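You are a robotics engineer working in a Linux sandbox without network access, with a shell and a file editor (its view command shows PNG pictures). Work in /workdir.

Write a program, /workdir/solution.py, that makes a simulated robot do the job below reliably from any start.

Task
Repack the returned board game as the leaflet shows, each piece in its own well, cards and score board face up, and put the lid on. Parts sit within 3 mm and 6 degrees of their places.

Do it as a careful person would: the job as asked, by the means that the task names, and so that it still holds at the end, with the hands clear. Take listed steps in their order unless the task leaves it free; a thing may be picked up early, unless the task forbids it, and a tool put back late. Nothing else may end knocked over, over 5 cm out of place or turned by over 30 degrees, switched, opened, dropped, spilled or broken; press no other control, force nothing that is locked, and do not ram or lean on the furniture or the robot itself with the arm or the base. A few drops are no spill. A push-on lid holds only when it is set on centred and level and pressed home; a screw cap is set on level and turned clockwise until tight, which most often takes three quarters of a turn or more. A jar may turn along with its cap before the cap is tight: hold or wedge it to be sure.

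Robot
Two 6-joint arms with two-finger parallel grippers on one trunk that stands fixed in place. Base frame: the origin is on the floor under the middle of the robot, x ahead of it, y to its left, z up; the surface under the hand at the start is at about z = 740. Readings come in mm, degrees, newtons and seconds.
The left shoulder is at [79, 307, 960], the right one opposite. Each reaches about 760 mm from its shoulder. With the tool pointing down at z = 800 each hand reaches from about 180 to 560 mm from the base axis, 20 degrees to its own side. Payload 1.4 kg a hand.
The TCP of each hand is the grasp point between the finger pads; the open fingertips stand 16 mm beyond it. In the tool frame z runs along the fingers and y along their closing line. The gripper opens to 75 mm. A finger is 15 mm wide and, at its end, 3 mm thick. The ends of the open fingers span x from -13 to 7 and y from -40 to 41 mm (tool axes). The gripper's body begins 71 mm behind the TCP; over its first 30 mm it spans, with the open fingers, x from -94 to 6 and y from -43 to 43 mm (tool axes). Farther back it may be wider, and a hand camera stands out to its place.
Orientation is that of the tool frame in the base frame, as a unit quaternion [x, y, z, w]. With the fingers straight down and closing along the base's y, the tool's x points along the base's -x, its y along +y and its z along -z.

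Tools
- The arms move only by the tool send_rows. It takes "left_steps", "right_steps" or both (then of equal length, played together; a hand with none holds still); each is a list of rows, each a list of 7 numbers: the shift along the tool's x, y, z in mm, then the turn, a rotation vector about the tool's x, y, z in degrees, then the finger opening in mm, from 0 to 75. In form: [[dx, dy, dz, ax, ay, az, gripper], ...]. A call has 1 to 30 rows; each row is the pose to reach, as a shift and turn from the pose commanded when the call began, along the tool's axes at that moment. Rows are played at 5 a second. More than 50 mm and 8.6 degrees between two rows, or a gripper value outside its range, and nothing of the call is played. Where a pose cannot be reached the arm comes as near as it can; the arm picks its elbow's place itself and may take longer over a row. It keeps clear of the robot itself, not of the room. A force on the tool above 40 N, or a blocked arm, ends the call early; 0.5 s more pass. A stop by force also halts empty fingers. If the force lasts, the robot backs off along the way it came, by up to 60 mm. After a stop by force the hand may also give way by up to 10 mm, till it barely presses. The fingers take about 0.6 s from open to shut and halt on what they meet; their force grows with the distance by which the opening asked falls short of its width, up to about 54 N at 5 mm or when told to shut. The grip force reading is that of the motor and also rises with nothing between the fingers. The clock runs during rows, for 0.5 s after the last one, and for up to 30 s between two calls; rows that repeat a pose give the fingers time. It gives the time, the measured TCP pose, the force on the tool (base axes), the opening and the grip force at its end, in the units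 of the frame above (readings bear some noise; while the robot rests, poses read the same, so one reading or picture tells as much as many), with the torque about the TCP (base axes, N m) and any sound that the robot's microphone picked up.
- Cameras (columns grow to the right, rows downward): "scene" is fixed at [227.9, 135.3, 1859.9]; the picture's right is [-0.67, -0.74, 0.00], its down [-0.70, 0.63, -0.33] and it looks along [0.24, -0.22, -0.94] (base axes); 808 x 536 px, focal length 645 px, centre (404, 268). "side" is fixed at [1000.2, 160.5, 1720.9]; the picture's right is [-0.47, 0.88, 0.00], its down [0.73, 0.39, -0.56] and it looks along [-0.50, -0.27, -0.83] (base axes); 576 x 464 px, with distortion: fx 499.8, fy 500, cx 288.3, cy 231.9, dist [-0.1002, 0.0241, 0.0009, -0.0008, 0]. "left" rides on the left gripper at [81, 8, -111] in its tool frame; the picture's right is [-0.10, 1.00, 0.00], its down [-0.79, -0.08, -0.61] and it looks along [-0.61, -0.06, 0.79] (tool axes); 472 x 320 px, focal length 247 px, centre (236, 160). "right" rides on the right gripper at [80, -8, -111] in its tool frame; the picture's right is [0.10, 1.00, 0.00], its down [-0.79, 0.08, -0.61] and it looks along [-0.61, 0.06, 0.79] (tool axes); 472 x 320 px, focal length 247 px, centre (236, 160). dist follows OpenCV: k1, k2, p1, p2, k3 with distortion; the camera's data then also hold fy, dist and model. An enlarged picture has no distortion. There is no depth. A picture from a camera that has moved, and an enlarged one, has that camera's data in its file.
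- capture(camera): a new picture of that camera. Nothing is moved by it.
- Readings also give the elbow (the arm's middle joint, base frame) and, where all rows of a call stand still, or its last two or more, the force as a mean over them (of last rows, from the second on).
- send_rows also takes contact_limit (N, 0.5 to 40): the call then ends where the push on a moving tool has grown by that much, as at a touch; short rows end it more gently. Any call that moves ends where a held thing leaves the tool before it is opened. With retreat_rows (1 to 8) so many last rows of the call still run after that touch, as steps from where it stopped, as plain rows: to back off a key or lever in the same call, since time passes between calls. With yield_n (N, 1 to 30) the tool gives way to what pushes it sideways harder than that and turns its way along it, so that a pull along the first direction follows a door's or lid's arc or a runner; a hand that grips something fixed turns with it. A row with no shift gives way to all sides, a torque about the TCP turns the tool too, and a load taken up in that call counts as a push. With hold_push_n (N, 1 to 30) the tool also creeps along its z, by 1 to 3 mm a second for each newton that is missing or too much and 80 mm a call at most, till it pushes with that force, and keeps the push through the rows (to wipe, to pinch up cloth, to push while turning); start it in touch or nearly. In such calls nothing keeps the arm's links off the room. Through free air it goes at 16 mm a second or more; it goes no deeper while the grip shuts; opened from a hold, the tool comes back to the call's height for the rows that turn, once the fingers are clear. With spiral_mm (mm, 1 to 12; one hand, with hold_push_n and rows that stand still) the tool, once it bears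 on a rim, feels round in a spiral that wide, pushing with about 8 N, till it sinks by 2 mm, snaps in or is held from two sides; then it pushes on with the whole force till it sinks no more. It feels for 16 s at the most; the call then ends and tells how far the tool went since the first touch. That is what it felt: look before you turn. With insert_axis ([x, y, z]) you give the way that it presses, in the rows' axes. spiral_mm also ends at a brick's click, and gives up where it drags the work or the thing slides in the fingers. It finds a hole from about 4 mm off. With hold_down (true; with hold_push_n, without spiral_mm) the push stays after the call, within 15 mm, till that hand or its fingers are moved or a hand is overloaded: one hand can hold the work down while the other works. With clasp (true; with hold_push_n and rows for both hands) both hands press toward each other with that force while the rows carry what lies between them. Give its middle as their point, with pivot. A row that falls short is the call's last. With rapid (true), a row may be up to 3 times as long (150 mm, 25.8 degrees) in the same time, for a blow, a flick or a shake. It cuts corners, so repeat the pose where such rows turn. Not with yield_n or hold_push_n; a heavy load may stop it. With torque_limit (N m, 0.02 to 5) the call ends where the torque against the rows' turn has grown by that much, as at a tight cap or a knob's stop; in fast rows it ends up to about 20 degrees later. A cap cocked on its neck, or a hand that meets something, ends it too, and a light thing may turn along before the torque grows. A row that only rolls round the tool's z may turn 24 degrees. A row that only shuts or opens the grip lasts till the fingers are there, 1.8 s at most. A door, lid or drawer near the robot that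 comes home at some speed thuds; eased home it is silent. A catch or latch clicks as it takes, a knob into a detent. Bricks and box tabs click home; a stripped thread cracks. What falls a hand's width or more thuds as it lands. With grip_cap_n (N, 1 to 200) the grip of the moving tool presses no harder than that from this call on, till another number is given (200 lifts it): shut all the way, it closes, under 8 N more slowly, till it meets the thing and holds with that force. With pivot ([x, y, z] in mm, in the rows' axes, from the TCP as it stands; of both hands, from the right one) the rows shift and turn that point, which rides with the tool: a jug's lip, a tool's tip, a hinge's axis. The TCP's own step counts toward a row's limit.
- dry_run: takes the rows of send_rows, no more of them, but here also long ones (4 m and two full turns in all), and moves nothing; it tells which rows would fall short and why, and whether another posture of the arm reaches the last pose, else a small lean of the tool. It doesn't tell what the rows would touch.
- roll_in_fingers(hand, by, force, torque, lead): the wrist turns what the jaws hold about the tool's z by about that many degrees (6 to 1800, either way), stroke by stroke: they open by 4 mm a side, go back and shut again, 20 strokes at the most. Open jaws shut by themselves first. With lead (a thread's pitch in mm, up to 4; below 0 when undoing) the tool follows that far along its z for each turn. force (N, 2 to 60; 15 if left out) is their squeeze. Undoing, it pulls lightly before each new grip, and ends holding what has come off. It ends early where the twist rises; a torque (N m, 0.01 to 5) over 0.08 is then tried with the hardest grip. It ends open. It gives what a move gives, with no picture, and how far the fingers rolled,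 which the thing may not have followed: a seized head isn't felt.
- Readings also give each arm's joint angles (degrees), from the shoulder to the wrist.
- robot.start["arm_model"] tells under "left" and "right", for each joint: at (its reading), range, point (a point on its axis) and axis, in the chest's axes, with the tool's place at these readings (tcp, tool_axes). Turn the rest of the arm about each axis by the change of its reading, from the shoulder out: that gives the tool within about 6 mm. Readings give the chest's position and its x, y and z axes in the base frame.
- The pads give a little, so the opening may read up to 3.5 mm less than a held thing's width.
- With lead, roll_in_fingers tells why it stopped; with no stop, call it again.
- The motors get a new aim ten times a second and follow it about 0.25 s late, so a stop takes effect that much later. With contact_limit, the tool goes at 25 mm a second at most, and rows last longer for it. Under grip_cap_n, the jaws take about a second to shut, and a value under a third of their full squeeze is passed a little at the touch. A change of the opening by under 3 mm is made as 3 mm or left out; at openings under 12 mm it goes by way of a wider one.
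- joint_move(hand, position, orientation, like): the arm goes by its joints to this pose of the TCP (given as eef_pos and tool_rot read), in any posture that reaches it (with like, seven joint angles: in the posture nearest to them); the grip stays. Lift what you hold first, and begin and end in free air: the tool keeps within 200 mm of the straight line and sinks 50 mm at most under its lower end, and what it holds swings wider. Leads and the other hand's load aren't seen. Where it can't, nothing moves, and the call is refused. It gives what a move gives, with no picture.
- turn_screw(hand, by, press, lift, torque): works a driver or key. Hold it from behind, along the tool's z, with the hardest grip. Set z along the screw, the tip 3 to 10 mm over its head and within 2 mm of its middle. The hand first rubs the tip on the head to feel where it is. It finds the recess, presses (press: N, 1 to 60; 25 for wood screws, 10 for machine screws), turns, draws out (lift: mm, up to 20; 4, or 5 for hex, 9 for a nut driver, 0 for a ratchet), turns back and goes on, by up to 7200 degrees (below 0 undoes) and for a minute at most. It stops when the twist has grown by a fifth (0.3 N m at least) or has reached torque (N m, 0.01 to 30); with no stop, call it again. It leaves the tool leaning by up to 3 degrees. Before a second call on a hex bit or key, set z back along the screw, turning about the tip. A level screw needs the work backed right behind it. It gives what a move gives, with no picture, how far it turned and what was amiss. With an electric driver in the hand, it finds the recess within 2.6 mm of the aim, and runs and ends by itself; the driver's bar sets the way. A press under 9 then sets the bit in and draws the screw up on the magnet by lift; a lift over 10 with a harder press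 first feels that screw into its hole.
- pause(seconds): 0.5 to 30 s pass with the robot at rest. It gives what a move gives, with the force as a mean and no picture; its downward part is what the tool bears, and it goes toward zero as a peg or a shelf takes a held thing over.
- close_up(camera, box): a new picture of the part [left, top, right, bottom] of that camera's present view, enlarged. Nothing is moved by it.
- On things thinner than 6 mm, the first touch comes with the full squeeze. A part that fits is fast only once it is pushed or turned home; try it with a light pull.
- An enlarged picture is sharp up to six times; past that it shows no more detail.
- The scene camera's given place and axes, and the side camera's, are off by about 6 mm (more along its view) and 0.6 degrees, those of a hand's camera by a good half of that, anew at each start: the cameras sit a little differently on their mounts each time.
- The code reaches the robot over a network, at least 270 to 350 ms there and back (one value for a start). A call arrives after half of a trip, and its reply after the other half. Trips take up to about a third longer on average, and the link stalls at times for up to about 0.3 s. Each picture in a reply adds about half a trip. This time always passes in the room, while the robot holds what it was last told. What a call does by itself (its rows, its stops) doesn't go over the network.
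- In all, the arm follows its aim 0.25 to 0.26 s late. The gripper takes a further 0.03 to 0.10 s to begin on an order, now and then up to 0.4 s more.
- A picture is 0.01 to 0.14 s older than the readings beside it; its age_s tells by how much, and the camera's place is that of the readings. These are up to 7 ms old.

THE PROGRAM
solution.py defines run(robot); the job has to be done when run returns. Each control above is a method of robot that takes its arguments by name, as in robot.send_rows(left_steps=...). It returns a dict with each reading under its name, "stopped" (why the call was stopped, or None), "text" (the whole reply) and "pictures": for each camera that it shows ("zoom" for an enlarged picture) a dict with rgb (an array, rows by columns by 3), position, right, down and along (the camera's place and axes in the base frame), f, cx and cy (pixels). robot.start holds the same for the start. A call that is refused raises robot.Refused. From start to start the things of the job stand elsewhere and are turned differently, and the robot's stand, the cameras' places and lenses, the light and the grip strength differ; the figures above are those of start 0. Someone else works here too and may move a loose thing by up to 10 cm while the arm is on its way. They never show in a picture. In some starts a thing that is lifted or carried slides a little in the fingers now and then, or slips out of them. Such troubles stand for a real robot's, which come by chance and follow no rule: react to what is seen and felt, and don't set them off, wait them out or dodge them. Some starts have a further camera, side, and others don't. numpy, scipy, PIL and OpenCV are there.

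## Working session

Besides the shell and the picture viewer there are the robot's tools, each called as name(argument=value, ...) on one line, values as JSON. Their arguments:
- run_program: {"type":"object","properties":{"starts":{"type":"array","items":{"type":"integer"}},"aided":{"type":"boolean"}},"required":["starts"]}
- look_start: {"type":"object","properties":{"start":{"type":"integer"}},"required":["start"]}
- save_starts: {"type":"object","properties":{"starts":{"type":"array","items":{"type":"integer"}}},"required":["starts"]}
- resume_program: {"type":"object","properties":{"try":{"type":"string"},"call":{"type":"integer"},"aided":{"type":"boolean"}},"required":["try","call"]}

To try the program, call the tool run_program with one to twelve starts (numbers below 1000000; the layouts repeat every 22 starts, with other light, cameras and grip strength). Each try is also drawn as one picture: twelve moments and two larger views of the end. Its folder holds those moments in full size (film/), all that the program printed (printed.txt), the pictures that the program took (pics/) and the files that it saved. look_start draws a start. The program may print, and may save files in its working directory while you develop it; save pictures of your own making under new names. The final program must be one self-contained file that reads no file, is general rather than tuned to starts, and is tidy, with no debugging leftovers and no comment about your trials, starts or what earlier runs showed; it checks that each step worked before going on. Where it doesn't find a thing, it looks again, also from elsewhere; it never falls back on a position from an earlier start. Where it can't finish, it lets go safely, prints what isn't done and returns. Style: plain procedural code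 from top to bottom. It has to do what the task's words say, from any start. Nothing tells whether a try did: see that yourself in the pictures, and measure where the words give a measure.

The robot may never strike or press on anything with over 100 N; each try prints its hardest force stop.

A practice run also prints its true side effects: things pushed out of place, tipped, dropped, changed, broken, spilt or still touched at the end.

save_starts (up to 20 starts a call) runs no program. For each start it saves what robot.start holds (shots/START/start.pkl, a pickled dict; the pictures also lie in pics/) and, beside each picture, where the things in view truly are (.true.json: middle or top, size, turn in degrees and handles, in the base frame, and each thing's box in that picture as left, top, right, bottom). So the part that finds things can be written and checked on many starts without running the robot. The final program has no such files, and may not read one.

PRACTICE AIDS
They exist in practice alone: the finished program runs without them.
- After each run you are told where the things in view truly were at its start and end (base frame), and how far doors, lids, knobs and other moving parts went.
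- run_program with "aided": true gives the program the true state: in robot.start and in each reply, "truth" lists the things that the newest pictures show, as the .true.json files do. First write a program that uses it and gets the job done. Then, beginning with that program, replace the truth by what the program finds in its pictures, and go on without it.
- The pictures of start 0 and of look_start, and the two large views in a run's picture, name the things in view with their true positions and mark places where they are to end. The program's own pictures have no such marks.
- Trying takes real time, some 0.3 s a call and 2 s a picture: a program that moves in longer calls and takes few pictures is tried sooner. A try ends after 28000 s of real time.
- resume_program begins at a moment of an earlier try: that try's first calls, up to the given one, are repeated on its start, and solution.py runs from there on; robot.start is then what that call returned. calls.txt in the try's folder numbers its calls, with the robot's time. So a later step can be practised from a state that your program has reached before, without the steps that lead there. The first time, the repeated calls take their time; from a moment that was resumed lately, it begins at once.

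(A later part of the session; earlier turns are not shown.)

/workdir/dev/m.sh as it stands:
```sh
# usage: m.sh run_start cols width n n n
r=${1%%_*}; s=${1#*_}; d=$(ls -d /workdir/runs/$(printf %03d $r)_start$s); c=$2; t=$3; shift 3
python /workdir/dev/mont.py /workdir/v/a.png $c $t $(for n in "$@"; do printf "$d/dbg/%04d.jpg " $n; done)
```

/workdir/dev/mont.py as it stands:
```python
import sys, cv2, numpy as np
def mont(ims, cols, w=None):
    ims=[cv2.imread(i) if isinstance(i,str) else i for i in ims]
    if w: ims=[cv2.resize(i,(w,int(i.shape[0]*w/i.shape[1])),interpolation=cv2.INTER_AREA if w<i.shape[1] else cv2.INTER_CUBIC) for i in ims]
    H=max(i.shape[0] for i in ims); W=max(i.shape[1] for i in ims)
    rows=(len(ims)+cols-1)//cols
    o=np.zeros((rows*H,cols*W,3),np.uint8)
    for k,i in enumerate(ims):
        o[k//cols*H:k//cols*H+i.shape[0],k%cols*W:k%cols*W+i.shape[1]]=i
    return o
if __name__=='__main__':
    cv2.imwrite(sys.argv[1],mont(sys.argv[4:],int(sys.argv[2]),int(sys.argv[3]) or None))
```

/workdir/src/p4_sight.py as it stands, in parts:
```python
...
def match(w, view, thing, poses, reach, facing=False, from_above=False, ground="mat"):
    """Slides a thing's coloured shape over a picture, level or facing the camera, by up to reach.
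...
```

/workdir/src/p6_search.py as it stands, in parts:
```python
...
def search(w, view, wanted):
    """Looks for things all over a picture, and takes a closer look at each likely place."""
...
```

```bash
cd /workdir; grep -n "TROUBLE\|PACK\|STAGE\|DRAG\|BOX\|score board" runs/062_start137/log.txt | cut -c1-210 | head -70
```

```text
7:search scene score board [ 358. -126.  746.] -> score board [('score board', [0.62])]
8:  fit 4 scene score board f2118 n440 share 0.98 step [-0.56 -1.27  0.35] [-0.    0.04  0.94] chi 0.3 
70:    score board (array([ 343.93, -129.54,  746.01]), np.float64(9.8), np.float64(1.0)) 
73:BOX 3.9 [310.   0.] ['score board'] t=114/81
74:STAGE score board 0.5 right [ 410. -280.  746.] t=114/83
75:  again score board [0.82, 0.74] [1.0, 1.0, 1.0]
76:  fit 43 right score board f344 n354 share 1.00 step [-1.66 -2.06  1.53] [ 0.01 -0.05 -0.01] chi 1.6 
77:  fit 44 right score board f325 n341 share 1.00 step [0.39 0.34 0.48] [ 0.01  0.01 -0.04] chi 0.7 
78:  fit 45 right score board f306 n338 share 0.99 step [0.22 0.03 0.31] [-0.01 -0.01 -0.02] chi 0.5 
81:  fit 46 right score board f247 n308 share 0.99 step [-1.3  -0.34  0.08] [-0.2  -0.07 -0.61] chi 1.0 
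83:  fit 47 right score board f247 n310 share 1.00 step [-0.61 -0.21 -0.05] [-0.27  0.03 -0.6 ] chi 1.0 
84:  fit 48 right score board f247 n308 share 0.92 step [-0.63  0.    0.13] [ 0.02 -0.07 -0.01] chi 0.2 
86:  fit 49 right score board f247 n311 share 0.93 step [-0.17  0.    0.05] [ 0.01 -0.03 -0.01] chi 0.2 
92:  fit 50 right score board f305 n351 share 0.49 step [ 1.49 -0.23  2.04] [-0.19 -0.17 -1.18] chi 2.0 REJECT
93:  fit 51 right score board f305 n356 share 0.47 step [9.44 0.02 6.66] [-0.43 -0.87 -0.99] chi 6.1 REJECT
94:  again score board [0.72, 0.43] [0.24, 0.39, 0.24]
95:  fit 52 right score board f305 n357 share 0.39 step [-11.93   1.26   9.34] [-0.56 -1.62  0.22] chi 8.3 REJECT
96:TROUBLE the score board is not where it was t=154/102
97:search scene score board [ 376. -282.  746.] -> score board [('score board', [0.4])]
98:search scene score board [ 640. -564.  746.] -> score board [('score board', [0.49])]
99:  fit 53 scene score board f2209 n86 share 0.47 step [ 0.1   3.97 -0.05] [ 0.    0.   -0.21] chi 0.2 
114:    score board (array([ 632.5 , -567.69,  746.  ]), np.float64(-0.2), np.float64(1.0)) 
117:BOX 0.9 [310.   0.] [] t=160/112
118:DRAG box left 50 [452.18  21.67] [310.   0.] 90 [ 57.41 -74.    47.66] 180 15.0 t=160/113
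124:DRAGGED True [310.93  -0.11] 90 t=197/126
126:PACK orange card pack 0.2 left 10.0 t=197/126
151:PACK purple card pack 0.0 left 0.0 t=241/150
164:TROUBLE the purple card pack is not held so that it can go into its well t=261/159
179:    score board (array([ 632.5 , -567.86,  746.  ]), np.float64(-0.2), np.float64(1.0)) 
185:PACK purple card pack 0.0 left 0.0 t=283/169
214:PACK tub inf None None t=318/190
215:STAGE tub 1.3 left [410. 400. 753.] t=318/190
231:PACK tub 0.2 left 10.0 t=358/209
260:PACK timer inf None None t=408/234
261:STAGE timer 1.7 left [410. 400. 751.] t=408/239
277:PACK timer 0.0 left 0.0 t=451/257
306:PACK first die 1.0 left 20.0 t=495/279
374:PACK second die 1.1 left 20.0 t=570/324
400:PACK green pawn inf None None t=607/344
401:STAGE green pawn 1.4 left [410. 200. 756.] t=607/344
417:PACK green pawn 0.4 left 10.0 t=642/358
447:PACK red pawn 0.3 left 0.0 t=682/379
476:PACK blue pawn inf None None t=727/401
477:STAGE blue pawn 1.5 left [410. 400. 756.] t=727/401
493:PACK blue pawn 0.0 left 0.0 t=762/415
525:PACK yellow pawn 0.0 left 0.0 t=812/440
591:PACK score board inf None None t=879/477
592:STAGE score board inf None None t=879/477
593:DRAG score board right 50 [ 632.5  -567.43] [ 609.26 -480.48] 0 [-2.32  9.23 20.7 ] -2 50.0 t=879/486
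594:  again score board [0.2, 0.16] [0.2, 0.16]
595:  fit 324 right score board f382 n212 share 0.20 step [74.09 -3.44  3.14] [-0.21 -0.36  0.18] chi 3.0 REJECT
596:TROUBLE the score board is not where it was t=900/493
597:search scene score board [ 382. -282.  746.] -> score board [('score board', [0.41])]
598:  fit 325 scene score board f2172 n450 share 0.81 step [2.43 1.36 2.63] [-0.38  0.01  0.89] chi 2.2 
613:    score board (array([ 399.52, -282.98,  746.05]), np.float64(-2.9), np.float64(1.0)) 
649:PACK score board 0.0 right 0.0 t=929/511
650:  again score board [0.59, 0.47] [0.46, 0.41, 0.53]
651:  fit 348 right score board f322 n372 share 0.53 step [2.3  1.02 3.75] [-0.25 -0.46  1.97] chi 3.8 REJECT
652:TROUBLE the score board is not where it was t=936/515
653:search scene score board [ 382. -282.  746.] -> score board [('score board', [0.42])]
654:  fit 349 scene score board f2166 n450 share 0.83 step [ 3.13 -0.34  1.87] [-0.27 -0.    0.93] chi 1.8 
669:    score board (array([ 400.2 , -282.23,  746.04]), np.float64(-2.9), np.float64(1.0)) 
706:PACK score board 0.3 right 10.0 t=963/533
707:  again score board [0.6, 0.45] [0.5, 0.25, 0.55]
708:  fit 373 right score board f340 n355 share 0.55 step [2.24 1.89 2.93] [-0.1  -0.32  2.06] chi 3.3 
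709:  fit 374 right score board f326 n341 share 0.45 step [ 0.64 -0.24  1.68] [-0.14 -0.16 -0.15] chi 2.3 REJECT
710:  fit 375 right score board f326 n340 share 0.46 step [ 1.4  -0.1   2.91] [-0.17 -0.34 -0.1 ] chi 3.6 REJECT
711:  again score board [0.79, 0.5] [0.3, 0.33, 0.41]
712:  fit 376 right score board f326 n342 share 0.41 step [1.15 0.05 4.02] [-0.16 -0.49  0.05] chi 4.8 REJECT
713:TROUBLE the score board is not where it was t=972/539
```

View /workdir/runs/062_start137/film.png

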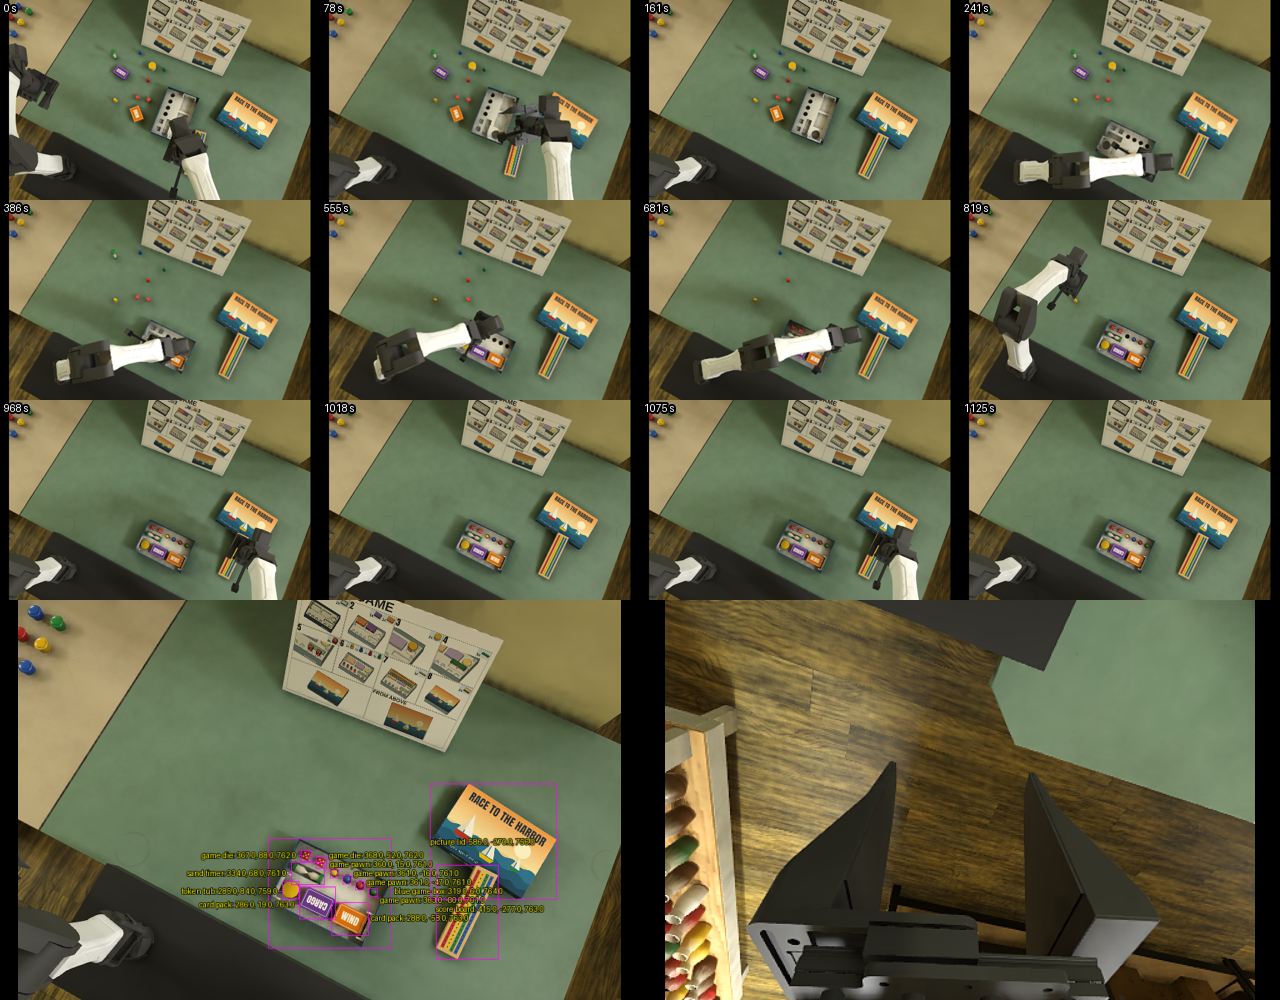

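```bash
cd /workdir && sed -n 1,12p runs/062_start137/log.txt | cut -c1-200; sed -n 56,116p runs/062_start137/log.txt | cut -c1-200
```

```text
search scene lid [ 478. -612.  756.] -> lid [('lid', [0.69])]
  fit 1 scene lid f1979 n120 share 0.05 step [-0.1   0.31  0.04] [-0.09  0.01  0.96] chi 0.2 REJECT
search scene box [466.  24. 740.] -> box [('box', [0.82])]
  fit 2 scene box f1867 n712 share 0.94 step [-2.73 -0.94  3.34] [ 0.34 -0.3   0.26] chi 1.0 
search scene tub [628. 232. 753.] -> tub [('tub', [0.91, 0.41, 0.05])]
  fit 3 scene tub f4025 n165 share 0.94 step [ 0.73 -0.15 -0.69] [-0.11  0.18  0.06] chi 0.8 
search scene score board [ 358. -126.  746.] -> score board [('score board', [0.62])]
  fit 4 scene score board f2118 n440 share 0.98 step [-0.56 -1.27  0.35] [-0.    0.04  0.94] chi 0.3 
search scene timer [593.33 415.56 775.  ] -> timer [('timer', [0.77, 0.49])]
  fit 5 scene timer f4027 n188 share 0.93 step [-0.49 -0.57  1.04] [ 0.19 -0.29  0.03] chi 1.5 
search scene purple card pack [532. 348. 749.] -> purple card pack [('purple card pack', [0.86])]
  fit 6 scene purple card pack f4023 n260 share 0.97 step [-0.42 -0.83 -1.14] [-0.21  0.14 -1.52] chi 1.5 
left off [ 0.51  0.52 -0.24  1.12  0.41  0.15] base [-1.01 -0.41  1.6   0.18 -0.98 -0.13] mount [  78.6     5.63 -109.61] given [  80.74    8.67 -110.89]
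right off [ 0.37  0.46 -0.15  4.41  2.08 -2.95] base [ 8.05  1.37  0.04 -0.28 -0.77  0.09] mount [  84.52   -9.47 -111.56] given [  79.67   -7.56 -110.48]
    box (array([451.82,  21.35, 740.02]), np.float64(-174.7), np.float64(1.0)) 
    lid (array([ 475.5, -607. ,  756. ]), np.float64(4.0), np.float64(1.0)) 
    orange card pack (array([383.45, 183.3 , 749.  ]), np.float64(47.4), np.float64(1.0)) 
    purple card pack (array([527.21, 340.65, 749.  ]), np.float64(82.4), np.float64(1.0)) 
    tub (array([619.55, 222.76, 752.99]), np.float64(-0.0), np.float64(1.0)) 
    timer (array([585.21, 406.48, 774.98]), np.float64(-0.0), np.float64(1.0)) 
    first die (array([454.65, 215.47, 749.  ]), np.float64(42.4), np.float64(1.0)) 
    second die (array([467.19, 166.47, 749.  ]), np.float64(66.7), np.float64(1.0)) 
    green pawn (array([633.88, 163.88, 756.  ]), np.float64(0.0), np.float64(1.0)) 
    red pawn (array([550.23, 208.96, 756.  ]), np.float64(-0.0), np.float64(1.0)) 
    blue pawn (array([658.63, 307.54, 756.01]), np.float64(-0.0), np.float64(1.0)) 
    yellow pawn (array([396.14, 300.58, 755.98]), np.float64(0.0), np.float64(1.0)) 
    score board (array([ 343.93, -129.54,  746.01]), np.float64(9.8), np.float64(1.0)) 
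leaflet (array([872.2 , 141.22, 890.  ]), np.float64(4.0), array([150. , 224.8, 150. ]))
== state 61
BOX 3.9 [310.   0.] ['score board'] t=114/81
STAGE score board 0.5 right [ 410. -280.  746.] t=114/83
  again score board [0.82, 0.74] [1.0, 1.0, 1.0]
  fit 43 right score board f344 n354 share 1.00 step [-1.66 -2.06  1.53] [ 0.01 -0.05 -0.01] chi 1.6 
  fit 44 right score board f325 n341 share 1.00 step [0.39 0.34 0.48] [ 0.01  0.01 -0.04] chi 0.7 
  fit 45 right score board f306 n338 share 0.99 step [0.22 0.03 0.31] [-0.01 -0.01 -0.02] chi 0.5 
  grip error [-0.7  -0.07  0.2   0.34 -0.74  0.52]
  width 49.6 50
  fit 46 right score board f247 n308 share 0.99 step [-1.3  -0.34  0.08] [-0.2  -0.07 -0.61] chi 1.0 
  slide? 1.0 0.99 310 305 [ 1.31 -0.07 -0.28  0.29 -0.04  0.55] 1.2
  fit 47 right score board f247 n310 share 1.00 step [-0.61 -0.21 -0.05] [-0.27  0.03 -0.6 ] chi 1.0 
  fit 48 right score board f247 n308 share 0.92 step [-0.63  0.    0.13] [ 0.02 -0.07 -0.01] chi 0.2 
  slide? 0.93 0.92 288 282 [ 0.61 -0.   -0.23 -0.01 -0.07  0.01] 0.4
  fit 49 right score board f247 n311 share 0.93 step [-0.17  0.    0.05] [ 0.01 -0.03 -0.01] chi 0.2 
  play right t=144 err [-3.4  -1.45  7.92] F [-4.5, -1.6, 20.3] 
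  play right t=145 err [-5.69 -1.33  6.4 ] F [-5.9, -2.1, 16.9] 
  play right t=146 err [-5.18 -1.7   6.26] F [-5.6, -1.5, 15.3] 
  play right t=149 err [ 0.2  -0.8   6.98] F [-0.9, -0.4, 19.6] 
  touch 12.570835416712839 7.6342602832097555 [-0.9 -0.4 19.6]
  fit 50 right score board f305 n351 share 0.49 step [ 1.49 -0.23  2.04] [-0.19 -0.17 -1.18] chi 2.0 REJECT
  fit 51 right score board f305 n356 share 0.47 step [9.44 0.02 6.66] [-0.43 -0.87 -0.99] chi 6.1 REJECT
  again score board [0.72, 0.43] [0.24, 0.39, 0.24]
  fit 52 right score board f305 n357 share 0.39 step [-11.93   1.26   9.34] [-0.56 -1.62  0.22] chi 8.3 REJECT
TROUBLE the score board is not where it was t=154/102
search scene score board [ 376. -282.  746.] -> score board [('score board', [0.4])]
search scene score board [ 640. -564.  746.] -> score board [('score board', [0.49])]
  fit 53 scene score board f2209 n86 share 0.47 step [ 0.1   3.97 -0.05] [ 0.    0.   -0.21] chi 0.2 
left off [ 0.5   0.52 -0.23  1.11  0.41  0.15] base [-0.88 -0.37  1.53  0.22 -1.01 -0.13] mount [  78.6     5.63 -109.61] given [  80.74    8.67 -110.89]
right off [ 0.36  0.51 -0.4   4.75  2.09 -2.95] base [ 8.    1.43 -2.58 -0.22 -0.77  0.09] mount [  84.59   -9.56 -111.43] given [  79.67   -7.56 -110.48]
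    box (array([452.18,  21.67, 739.94]), np.float64(-174.7), np.float64(1.0)) 
    lid (array([ 475.5, -607. ,  756. ]), np.float64(4.0), np.float64(1.0)) 
    orange card pack (array([383.45, 183.3 , 749.  ]), np.float64(47.4), np.float64(1.0)) 
    purple card pack (array([527.21, 340.65, 749.  ]), np.float64(82.4), np.float64(1.0)) 
    tub (array([619.55, 222.76, 752.99]), np.float64(-0.0), np.float64(1.0)) 
    timer (array([585.21, 406.48, 774.98]), np.float64(-0.0), np.float64(1.0)) 
    first die (array([454.65, 215.47, 749.  ]), np.float64(42.4), np.float64(1.0)) 
    second die (array([467.19, 166.47, 749.  ]), np.float64(66.7), np.float64(1.0)) 
    green pawn (array([633.88, 163.88, 756.  ]), np.float64(0.0), np.float64(1.0)) 
    red pawn (array([550.23, 208.96, 756.  ]), np.float64(-0.0), np.float64(1.0)) 
    blue pawn (array([658.63, 307.54, 756.01]), np.float64(-0.0), np.float64(1.0)) 
    yellow pawn (array([396.14, 300.58, 755.98]), np.float64(0.0), np.float64(1.0)) 
    score board (array([ 632.5 , -567.69,  746.  ]), np.float64(-0.2), np.float64(1.0)) 
leaflet (array([872.2 , 141.22, 890.  ]), np.float64(4.0), array([150. , 224.8, 150. ]))
== state 90
```

```bash
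cd /workdir && sed -n 1,78p src/p7_plan.py; sed -n 146,175p src/p7_plan.py; grep -n "def obstacles" -A16 src/p5_motion.py;  grep -n "def gaps" -A10 src/*.py
```

```text
# ---------------------------------------------------------------- planning grips

REACH_IN = np.array([0.0, 12, 30, 52, 75])
OPEN_TO_GRIP, OPEN_TO_RELEASE = 14.0, 6.0
SPOTS = np.array([(x, y) for x in range(250, 540, 40) for y in range(-400, 401, 40)], float)
# By how many degrees a piece may lean when it is let go on the mat.
LEANS, LEANS_AT_NEED = (0, -8, 8, -15, 15), (0, -8, 8, -15, 15, -25, 25, -40, 40)


def approach(tools, distances, upright=False):
    """For each tool pose, poses on the way to it: from straight above, or else half along the fingers."""
    back = np.array([0, 0, 1.0]) - (0 if upright else 1) * tools[..., :3, 2]
    ways = np.repeat(tools[..., None, :, :], len(distances), -3)
    ways[..., :3, 3] += (back / norm(back, axis=-1, keepdims=True))[..., None, :] * np.array(distances)[:, None]
    return ways


def best_way(w, hand, ways, opening, limits, extra=0.0, slack=0.0):
    """The least cost among ways of the tool, and that way's index.

    Each limit gives solids, the least gap that the hand must keep from them, and a gap that is ample.
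    A plan that is under way is given some mm of slack.
    """
    costs = strain(w, hand, ways, slack).max(1) + 2 * (1 + ways[:, 0, 2, 2]) + extra
    balls, best = hand_points(min(opening, 75)), (np.inf, 0)
    for k in np.argsort(costs):
        cost = costs[k]
        for solids, least, ample in limits:
            if cost < best[0]:
                gap = clearance(ways[k], balls, solids).min()
                cost += 2 * ramp(gap, ample, least) ** 2 if gap > least - slack else np.inf
        best = min(best, (cost, k))
    return best


def box_limits(w, box, but):
    """The limits for a hand that reaches into the box: the insert, the walls, and the pieces in their wells."""
    packed = [(box @ piece.seat, piece.size / 2) for piece in w.pieces if piece.packed and piece is not but]
    middle, half = w.box.solids[0]
    return [([(box @ shift(*middle), half)] + packed, 0.5, 1),
            ([(box @ shift(*middle), half) for middle, half in box_walls(12)], 1, 5)]


def opening_for(w, pose, grip):
    return min(grip[1] + (OPEN_TO_RELEASE + 1 if is_in_box(w, pose) else OPEN_TO_GRIP), 75)


def way_to_thing(w, hand, thing, pose, grip, like=None, slack=0.0):
    """The cost of a grip on a thing at rest at a pose, and the best way round to take it."""
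    poses = pose @ thing.turns
    tools = poses @ grip[0]
    limits = [([TABLE_SOLID, (pose, thing.size / 2 - 1)], 1, 1.1), (obstacles(w, [thing])[1:], 3, 18)]
    extra = 0 if like is None else np.nan_to_num(norm(true_joints(w, hand, tools) - like, axis=1))
    if is_in_box(w, pose):
        limits = [limits[0], (limits[1][0], 1, 1.1), *box_limits(w, pose_of(w, w.box), thing)]
    else:
        # The camera should not have to look through the box.
        shell = raised(pose_of(w, w.box), BOX_TOP / 2), w.box.size / 2 + 5
        extra = extra + 5 * blocked((tools @ w.value[hand])[:, :3, 3], pose[:3, 3], [shell])
    slack = max(slack, min(thing.failures / 2, SLACK - 0.5))
    cost, k = best_way(w, hand, approach(tools, REACH_IN), opening_for(w, pose, grip), limits, extra, slack)
    return cost, poses[k]


def way_to_rest(w, hand, piece, place, grip, leans=LEANS, slack=0.0):
    """The cost of putting a piece down at a place with a grip, its pose there, and the tool's."""
    best = (np.inf, place, None)
    for lean in leans:
        if abs(lean) / 4 < best[0]:
            leaning = grip[0] @ shift(*PAD) @ turn(Y, lean * DEG) @ shift(*-PAD)
            cost, pose = way_to_thing(w, hand, piece, place, (leaning, grip[1]), slack=slack)
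            lift = TABLE - extent(piece, pose @ leaning @ inv(grip[0]))[0][2]
            best = cheapest(best, (cost + abs(lean) / 4, pose, raised(pose @ leaning, lift)))
    return best


def resting_plans(w, piece, hand, grip, rest, taker, keep_clear=(), leans=LEANS):
    """The costs and poses of the best few places where a hand could put a piece down for the hand that takes it."""
    tilts = np.degrees(np.arccos(np.clip(-(rest @ piece.turns @ grip[0])[:, 2, 2], -1, 1)))
    if tilts.min() > 60 + max(leans):
        return []
    spots = [(cost + max(abs(norm(spot - shoulder(either)[:2]) - 360) for either in (hand, taker)) / 120, spot)
             for cost, spot in free_spots(w, piece, keep_clear)]
    return possible((cost + way[0], way[1]) for cost, spot in possible(spots)[:6]
                    for pose in lying_ways(piece, rest, spot, 0.5 * piece.size.max(), 45 * DEG)
                    for way in [way_to_rest(w, hand, piece, pose, grip, leans)])


def staging_plan(w, piece, entries, keep_clear=()):
    """The cost, the hand, the grip and the pose for setting a piece down where it is easily put into its well."""
    pose = pose_of(w, piece)
    picks = possible((cost + way_to_thing(w, hand, piece, pose, grip)[0], hand, grip)
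                     for hand in HANDS for cost, grip in grips_on(w, piece))
    best = (np.inf, None, None, None)
    rests = possible((12 * round(tipping(piece, rest, piece.seat) / (90 * DEG)), rest) for rest in piece.rests)
    for wrong_way, rest in rests:
        for first, hand, grip in picks:
            if first + wrong_way >= best[0]:
                break
            taker = cheapest((np.inf, hand), *((cost + 2 * (other != hand), other) for cost, other, _ in entries))[1]
            for second, place in (plan for taker in dict.fromkeys((taker, hand))
                                  for plan in resting_plans(w, piece, hand, grip, rest, taker, keep_clear)[:10]):
                if first + second + wrong_way < best[0]:
                    third = wrong_way or min(direct_plan(w, piece, place, entries)[0], 8)
                    best = cheapest(best, (first + second + third, hand, grip, place))
    return best
6:def obstacles(w, but=()):
7-    things = [thing for thing in w.things if not thing.holder and not any(thing is other for other in but)]
8-    return [TABLE_SOLID] + solids_of(w, things) + ([w.leaflet] if w.leaflet else [])
9-
10-
11-def gaps(points, solid):
12-    """How far points lie outside a solid; below 0 inside it."""
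13-    pose, half = solid
14-    beyond = np.abs((points - pose[:3, 3]) @ pose[:3, :3]) - half
15-    return norm(np.maximum(beyond, 0), axis=-1) + np.minimum(beyond.max(-1), 0)
16-
17-
18-def clearance(poses, balls, solids):
19-    """For each pose, the least gap between the balls that ride on it and the solids."""
20-    points = carry(poses, balls[:, :3])
21-    middle = points.reshape(-1, 3).mean(0)
22-    size = norm(points - middle, axis=-1).max() + 100
src/p5_motion.py:11:def gaps(points, solid):
src/p5_motion.py-12-    """How far points lie outside a solid; below 0 inside it."""
src/p5_motion.py-13-    pose, half = solid
src/p5_motion.py-14-    beyond = np.abs((points - pose[:3, 3]) @ pose[:3, :3]) - half
src/p5_motion.py-15-    return norm(np.maximum(beyond, 0), axis=-1) + np.minimum(beyond.max(-1), 0)
src/p5_motion.py-16-
src/p5_motion.py-17-
src/p5_motion.py-18-def clearance(poses, balls, solids):
src/p5_motion.py-19-    """For each pose, the least gap between the balls that ride on it and the solids."""
src/p5_motion.py-20-    points = carry(poses, balls[:, :3])
src/p5_motion.py-21-    middle = points.reshape(-1, 3).mean(0)
```

```bash
cd /workdir && cat > dev/t2.py <<'EOF'
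import glob,re
import numpy as np
S={}
for f in sorted(glob.glob('runs/0[3-6]*/log.txt')):
    L=open(f).read().splitlines()
    for i,l in enumerate(L[:-1]):
        m=re.match(r"search (\w+) (lid|box|score board) (\[.*?\]) -> (lid|box|score board) (.*)",l)
        if m:
            n=L[i+1]
            k=re.search(r"fit \d+ \w+ (lid|box|score board) f\d+ n(\d+) share ([\d.]+)",n)
            if k:
                S.setdefault(m[4],[]).append((float(k[3]),int(k[2]),f.split('/')[1],m[1],m[3],m[5]))
for t,v in S.items():
    print(t,len(v),np.percentile([x[0] for x in v],[5,25,50]),np.percentile([x[1] for x in v],[5,25,50]))
    for x in sorted(v)[:9]: print('  ',x)
    print('  few:')
    for x in sorted(v,key=lambda x:x[1])[:6]: print('  ',x)
EOF
python dev/t2.py; ls dev shots | head -80
```

```text
box 98 [0.7985 0.87   0.91  ] [636.45 672.   690.  ]
   (0.42, 642, '030_start1', 'scene', '[580. -78. 740.]', "0.95 [('box', 0.95), ('lid', 0.32)]")
   (0.42, 699, '030_start2', 'scene', '[592. -18. 740.]', "0.81 [('box', 0.81)]")
   (0.46, 690, '030_start4', 'scene', '[ 448. -144.  740.]', "0.88 [('box', 0.88), ('lid', 0.37)]")
   (0.78, 700, '059_start123', 'scene', '[454. -36. 740.]', "[('box', [0.78])]")
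   (0.79, 688, '030_start3', 'scene', '[328. -18. 740.]', "0.75 [('box', 0.75), ('lid', 0.42)]")
   (0.8, 702, '054_start54', 'scene', '[ 475. -144.  740.]', "[('box', [0.59]), ('lid', [0.33])]")
   (0.81, 688, '031_start3', 'scene', '[328. -18. 740.]', "0.75 [('box', 0.75), ('lid', 0.42)]")
   (0.82, 673, '058_start114', 'scene', '[ 463. -126.  740.]', "[('box', [0.9]), ('lid', [0.35])]")
   (0.83, 701, '057_start35', 'scene', '[463. -36. 740.]', "[('box', [0.85])]")
  few:
   (0.95, 507, '062_start139', 'scene', '[316.   0. 740.]', "[('box', [0.57])]")
   (0.95, 508, '062_start139', 'scene', '[316.   0. 740.]', "[('box', [0.57])]")
   (0.88, 619, '044_start50', 'scene', '[ 271. -294.  740.]', "[('box', [0.92])]")
   (0.96, 622, '044_start38', 'scene', '[451. -36. 740.]', "[('box', [0.88])]")
   (0.94, 622, '058_start119', 'scene', '[391.  36. 740.]', "[('box', [0.95]), ('lid', [0.34])]")
   (0.95, 639, '031_start1', 'scene', '[580. -78. 740.]', "0.95 [('box', 0.95), ('lid', 0.32)]")
lid 126 [0.7525 0.81   0.845 ] [270. 275. 285.]
   (0.05, 120, '062_start137', 'scene', '[ 478. -612.  756.]', "[('lid', [0.69])]")
   (0.42, 289, '032_start10', 'scene', '[ 706. -456.  756.]', "0.63 [('lid', 0.63)]")
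   (0.42, 289, '033_start10', 'scene', '[ 706. -456.  756.]', "0.63 [('lid', 0.63)]")
   (0.71, 284, '058_start118', 'scene', '[ 565. -318.  756.]', "[('lid', [0.79])]")
   (0.72, 287, '059_start127', 'scene', '[ 580. -384.  756.]', "[('lid', [0.79])]")
   (0.75, 278, '058_start113', 'scene', '[ 583. -174.  756.]', "[('lid', [0.79])]")
   (0.75, 281, '059_start126', 'scene', '[ 568. -348.  756.]', "[('lid', [0.78])]")
   (0.76, 285, '057_start41', 'scene', '[ 637. -450.  756.]', "[('lid', [0.76])]")
   (0.76, 291, '058_start117', 'scene', '[ 565. -390.  756.]', "[('lid', [0.78])]")
  few:
   (0.05, 120, '062_start137', 'scene', '[ 478. -612.  756.]', "[('lid', [0.69])]")
   (0.82, 261, '062_start135', 'scene', '[ 562. -156.  756.]', "[('lid', [0.67])]")
   (0.8, 262, '059_start129', 'scene', '[ 646. -456.  756.]', "[('lid', [0.8])]")
   (0.82, 267, '054_start25', 'scene', '[ 559. -180.  756.]', "[('lid', [0.8])]")
   (0.89, 269, '030_start3', 'scene', '[ 556. -174.  756.]', "0.67 [('lid', 0.67)]")
   (0.88, 269, '031_start3', 'scene', '[ 556. -174.  756.]', "0.67 [('lid', 0.67)]")
score board 112 [0.774  0.9575 0.99  ] [169.   188.75 429.  ]
   (0.47, 86, '062_start137', 'scene', '[ 640. -564.  746.]', "[('score board', [0.49])]")
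   (0.54, 327, '058_start115', 'scene', '[829. -72. 746.]', "[('score board', [0.26])]")
   (0.6, 188, '032_start16', 'scene', '[ 448. -366.  746.]', "0.58 [('score board', 0.58)]")
   (0.65, 418, '058_start115', 'scene', '[ 343. -138.  746.]', "[('score board', [0.6])]")
   (0.7, 189, '035_start16', 'scene', '[ 451. -408.  746.]', "0.67 [('score board', 0.67)]")
   (0.73, 188, '033_start16', 'scene', '[ 448. -366.  746.]', "0.58 [('score board', 0.58)]")
   (0.81, 435, '059_start128', 'scene', '[ 388. -384.  746.]', "[('score board', [0.68])]")
   (0.81, 450, '062_start137', 'scene', '[ 382. -282.  746.]', "[('score board', [0.41])]")
   (0.83, 441, '050_start40', 'scene', '[ 385. -390.  746.]', "[('score board', [0.73])]")
  few:
   (0.47, 86, '062_start137', 'scene', '[ 640. -564.  746.]', "[('score board', [0.49])]")
   (1.0, 162, '030_start3', 'scene', '[ 262. -186.  746.]', "0.58 [('score board', 0.58)]")
   (1.0, 162, '031_start3', 'scene', '[ 262. -186.  746.]', "0.58 [('score board', 0.58)]")
   (0.99, 168, '035_start14', 'scene', '[295. -54. 746.]', "0.76 [('score board', 0.76)]")
   (0.99, 169, '030_start1', 'scene', '[ 448. -336.  746.]', "0.72 [('score board', 0.72)]")
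   (0.99, 169, '031_start1', 'scene', '[ 448. -336.  746.]', "0.72 [('score board', 0.72)]")
dev:
__pycache__
base.py
bias.py
boxviews.pkl
build.py
dbg.py
e.py
exp.py
exp_clasp.py
exp_die.py
exp_fric.py
exp_pull.py
f.sh
fake.py
far.py
fit1.pkl
fr.py
fr2.py
fr3.py
geo1.py
h18.py
jt.py
kin0.py
kin1.pkl
lay.py
layouts.pkl
leaf.py
leaflets.pkl
log.sh
looks.py
m.sh
mont.py
o1.py
o2.py
o3.py
o4.py
o5.py
o6.py
o7.py
o8.py
o9.py
pic.py
plot.py
r1.py
r2.py
r3.py
r4.py
refit.py
rep.py
run_a.py
run_b.py
seat.py
st.py
stop.py
t1.py
t2.py
t3.py
t4.py
t5.py
t6.py
tab.py
truecam.pkl
truecam.py
tt.py
vis0.py
x.py

shots:
0
1
10
11
12
13
14
15
16
17
18
```

```bash
cd /workdir && ls runs/062_start137/pics | head -5; sh dev/m.sh 62_137 2 640 1 53 325 349
```

```text
000_left.json
000_left.png
000_right.json
000_right.png
000_scene.json
```

View /workdir/v/a.png

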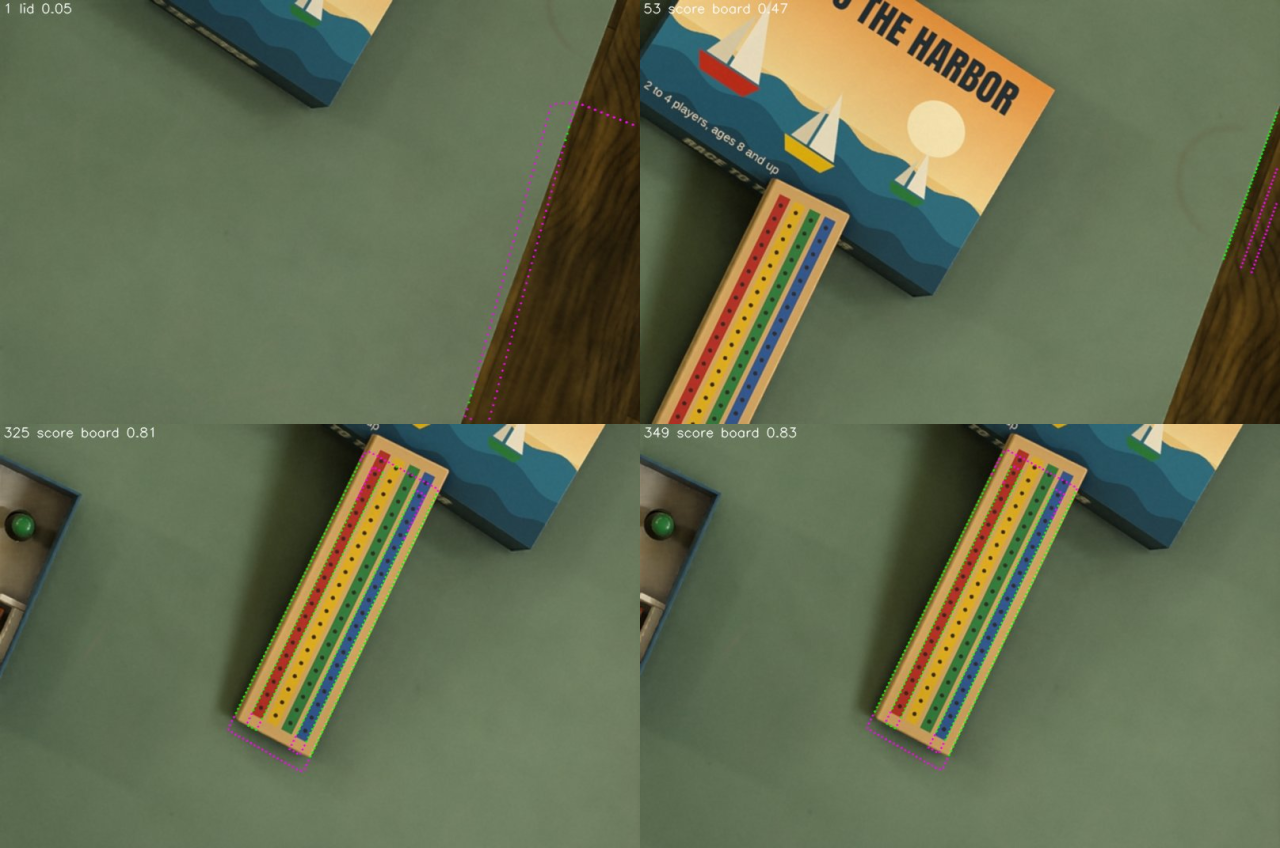

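```bash
cd /workdir && grep -n "TROUBLE\|PACK\|STAGE\|DRAG\|BOX\|NEAR\|SEAT\|^search\|BOARD" runs/062_start139/log.txt | cut -c1-170 | sed -n 14,140p
```

```text
73:BOX 7.0 [310.   0.] ['first die', 'red pawn'] t=109/87
74:STAGE first die 0.6 right [ 410. -320.  749.] t=109/88
90:BOX 4.0 [310.   0.] ['red pawn'] t=148/113
91:STAGE red pawn 0.9 left [410. 360. 756.] t=148/114
107:BOX 1.0 [310.   0.] [] t=194/139
108:DRAG box right 50 [ 576.23 -116.07] [310.   0.] -90 [60. 74. 48.] 180 0.0 t=194/139
114:DRAGGED True [311.72   2.08] -91 t=238/156
116:PACK orange card pack inf None None t=238/157
117:STAGE orange card pack 2.4 left [490. 240. 749.] t=238/158
133:PACK orange card pack 0.0 left 0.0 t=276/174
160:SEAT orange card pack True 0.89 [ 1.01 -0.35  0.17]  t=322/196
162:PACK purple card pack 0.0 left 0.0 t=322/196
170:TROUBLE a move ended early: stopped in row 4 (left hand): the held thing left the tool; the commanded pose is now the measured one t=344/204
171:search scene purple card pack [514. 390. 749.] -> purple card pack [('purple card pack', [0.85])]
190:PACK purple card pack 0.0 left 0.0 t=355/209
200:TROUBLE the purple card pack is not seen in the fingers t=375/220
202:TROUBLE a move ended early: stopped in row 1 (left hand): the held thing left the tool; the commanded pose is now the measured one t=377/220
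203:search scene purple card pack [514. 390. 749.] -> purple card pack [('purple card pack', [0.85])]
222:PACK purple card pack 0.9 left 0.0 t=386/224
246:SEAT purple card pack True 0.93 [-0.08 -0.06  0.55]  t=427/245
248:PACK tub 3.2 left 20.0 t=427/246
249:STAGE tub 3.2 left [450. -40. 753.] t=427/249
279:SEAT tub True 0.93 [ 0.84 -0.29  0.38]  t=475/274
281:PACK timer inf None None t=475/274
282:STAGE timer 2.3 right [ 490. -120.  751.] t=475/285
298:PACK timer 0.0 right 0.0 t=531/306
329:SEAT timer True 0.92 [-1.86 -0.04 -0.61]  t=575/329
331:PACK first die 0.2 right 10.0 t=575/329
355:SEAT first die True 0.98 [0.51 0.35 0.24]  t=614/352
357:PACK second die 0.6 left 0.0 t=614/352
385:SEAT second die True 0.96 [-0.48  0.55  0.05]  t=666/375
387:PACK green pawn 0.5 left 10.0 t=666/375
414:SEAT green pawn True 0.76 [ 0.87 -0.17 -0.25]  t=708/395
416:PACK red pawn 0.0 left 0.0 t=708/396
440:SEAT red pawn True 0.88 [0.79 0.39 0.04]  t=748/414
442:PACK blue pawn 0.0 left 0.0 t=748/415
467:SEAT blue pawn True 0.85 [0.61 0.25 0.07]  t=786/434
469:PACK yellow pawn 0.0 left 0.0 t=786/434
493:SEAT yellow pawn True 0.87 [1.13 0.8  0.08]  t=825/453
498:SEAT orange card pack True 0.85 [ 0.43 -0.52  0.85]  t=832/455
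501:SEAT purple card pack True 0.96 [ 0.46 -0.45  0.17]  t=832/456
504:SEAT tub True 0.91 [-0.69  2.17 -0.08]  t=832/456
507:SEAT timer True 0.85 [ 0.37 -0.62 -0.93]  t=832/457
510:SEAT first die True 0.99 [0.91 0.12 0.22]  t=832/458
513:SEAT second die True 0.97 [0.04 0.02 0.02]  t=832/458
516:SEAT green pawn True 0.87 [-0.72 -0.19  0.12]  t=832/459
519:SEAT red pawn True 0.98 [-0.23 -0.36  0.  ]  t=832/460
522:SEAT blue pawn True 0.92 [-0.84 -0.31 -0.16]  t=832/460
524:SEAT yellow pawn False 0.0 [0. 0. 0.]  t=832/460
528:SEAT yellow pawn True 0.93 [1.61 0.72 0.38]  t=843/463
529:PACK score board 0.3 right 10.0 t=843/463
537:TROUBLE a move ended early: stopped in row 4 (right hand): the held thing left the tool; the commanded pose is now the measured one t=873/473
538:search scene score board [ 298. -348.  746.] -> score board [('score board', [0.79])]
560:SEAT orange card pack True 0.87 [ 0.27 -0.35  0.57]  t=895/482
563:SEAT purple card pack True 0.9 [ 0.4  -0.5   0.22]  t=895/483
566:SEAT tub True 0.92 [-0.78  2.15 -0.03]  t=895/484
569:SEAT timer True 0.86 [ 0.4  -0.63 -1.08]  t=895/485
572:SEAT first die True 0.99 [0.91 0.12 0.21]  t=895/485
575:SEAT second die True 0.97 [ 0.07  0.03 -0.02]  t=895/486
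578:SEAT green pawn True 0.89 [-0.73 -0.18  0.1 ]  t=895/486
581:SEAT red pawn True 0.92 [-0.33 -0.4  -0.02]  t=895/487
584:SEAT blue pawn True 0.97 [-0.76 -0.21 -0.12]  t=895/487
586:SEAT yellow pawn False 0.0 [0. 0. 0.]  t=895/488
590:SEAT yellow pawn True 0.94 [1.64 0.73 0.39]  t=906/490
591:PACK score board 0.3 right 10.0 t=906/491
635:SEAT score board False 0.95 [-0.73 -0.65  2.5 ]  t=969/532
636:TROUBLE the score board has not settled in its well t=969/532
640:SEAT score board False 0.86 [ 0.43 -0.25  2.72]  t=989/539
641:NEAR score board 0.59 0.99 [345.81  -1.13 768.  ] [0. 0. 1.] t=989/577
645:NEAR score board [346.15   7.91 782.28] [-0.01 -0.04  1.  ] t=1017/584
666:SEAT orange card pack False 0.44 [ 0.   -0.54  3.86] PERCH t=1022/586
668:SEAT purple card pack False 0.0 [0. 0. 0.]  t=1022/586
670:SEAT tub False 0.0 [0. 0. 0.]  t=1022/587
673:SEAT timer True 0.85 [ 0.37 -0.71 -0.84]  t=1022/587
676:SEAT first die True 0.99 [1.03 0.22 0.09]  t=1022/588
679:SEAT second die True 0.97 [ 0.06 -0.    0.02]  t=1022/589
682:SEAT green pawn True 0.89 [-0.64 -0.19  0.08]  t=1022/590
685:SEAT red pawn True 0.92 [-0.27 -0.42 -0.03]  t=1022/590
688:SEAT blue pawn True 0.95 [-0.78 -0.36 -0.17]  t=1022/591
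690:SEAT yellow pawn False 0.0 [0. 0. 0.]  t=1022/591
694:SEAT orange card pack False 1.0 [0.78 0.18 3.92] PERCH t=1036/594
697:SEAT purple card pack False 0.93 [-0.93  0.04  3.83] PERCH t=1036/595
699:SEAT tub False 0.0 [ 0. -0.  0.]  t=1036/595
702:SEAT yellow pawn True 1.0 [ 1.13 -1.1   0.66]  t=1036/596
703:TROUBLE the orange card pack is no longer in its well t=1036/596
704:search scene tub [736. 108. 753.] -> tub [('tub', [0.06, 0.27, 0.23])]
705:search scene tub [ 740. -280.  753.] -> tub [('tub', [0.21, 0.43, 0.4])]
706:search scene tub [ 776. -296.  753.] -> tub [('tub', [0.15, 0.26, 0.29])]
707:search scene tub [ 800. -300.  758.] -> tub [('tub', [0.16, 0.26, 0.28])]
708:search scene tub [ 852. -312.  758.] -> tub [('tub', [0.17, 0.29, 0.29])]
709:search left tub [852. 132. 758.] -> tub [('tub', [0.41, 0.54, 0.28])]
710:search left tub [716.  20. 753.] -> tub [('tub', [0.02, 0.11, 0.02])]
711:search left tub [704.  36. 758.] -> tub [('tub', [0.02, 0.07, 0.01])]
712:search left tub [816. 136. 758.] -> tub [('tub', [0.13, 0.39, 0.02])]
713:search left tub [ 716. -268.  753.] -> tub [('tub', [0.18, 0.38, 0.13])]
714:search left tub [ 708. -212.  753.] -> tub [('tub', [0.03, 0.14, 0.02])]
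715:search left tub [856. 120. 753.] -> tub [('tub', [0.42, 0.55, 0.3])]
716:search left tub [ 756. -308.  758.] -> tub [('tub', [0.25, 0.42, 0.3])]
717:search left tub [212. -56. 753.] -> tub [('tub', [0.01, 0.14, 0.03])]
718:search left tub [ 484. -384.  753.] -> tub [('tub', [0.0, 0.0, 0.0])]
719:search right tub [ 724. -284.  753.] -> tub [('tub', [0.28, 0.43, 0.24])]
720:search right tub [ 708. -280.  758.] -> tub [('tub', [0.24, 0.41, 0.03])]
721:search right tub [ 720. -176.  753.] -> tub [('tub', [0.02, 0.1, 0.02])]
722:search right tub [720. 100. 753.] -> tub [('tub', [0.13, 0.26, 0.12])]
723:search right tub [720.  44. 753.] -> tub [('tub', [0.06, 0.18, 0.03])]
724:search right tub [ 704. -180.  758.] -> tub [('tub', [0.01, 0.07, 0.02])]
725:search right tub [ 852. -288.  758.] -> tub [('tub', [0.26, 0.36, 0.36])]
726:search right tub [ 788. -288.  758.] -> tub [('tub', [0.21, 0.31, 0.3])]
727:search left tub [720. 116. 753.] -> tub [('tub', [0.22, 0.39, 0.12])]
728:search left tub [708. 120. 758.] -> tub [('tub', [0.17, 0.39, 0.04])]
729:search left tub [856. 124. 758.] -> tub [('tub', [0.32, 0.43, 0.4])]
730:search left tub [716.   8. 753.] -> tub [('tub', [0.06, 0.16, 0.04])]
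731:search left tub [ 416. -564.  753.] -> tub [('tub', [0.0, 0.0, 0.0])]
732:search left tub [700. -68. 758.] -> tub [('tub', [0.07, 0.22, 0.02])]
733:search left tub [820. 128. 758.] -> tub [('tub', [0.21, 0.36, 0.25])]
734:search right tub [ 720. -280.  753.] -> tub [('tub', [0.29, 0.43, 0.32])]
735:search right tub [ 704. -276.  758.] -> tub [('tub', [0.24, 0.43, 0.04])]
736:search right tub [720. -56. 753.] -> tub [('tub', [0.08, 0.21, 0.04])]
737:search right tub [720.  88. 753.] -> tub [('tub', [0.1, 0.21, 0.07])]
738:search right tub [716.  20. 753.] -> tub [('tub', [0.03, 0.15, 0.02])]
739:search right tub [ 704. -120.  758.] -> tub [('tub', [0.06, 0.19, 0.02])]
740:search right tub [704. -72. 758.] -> tub [('tub', [0.06, 0.21, 0.02])]
741:search right tub [ 808. -288.  758.] -> tub [('tub', [0.23, 0.32, 0.31])]
742:search left tub [716. 132. 753.] -> tub [('tub', [0.18, 0.33, 0.1])]
743:search left tub [700. 140. 758.] -> tub [('tub', [0.12, 0.34, 0.01])]
744:search left tub [844. 144. 758.] -> tub [('tub', [0.26, 0.39, 0.2])]
745:search left tub [856. 136. 753.] -> tub [('tub', [0.26, 0.38, 0.27])]
```

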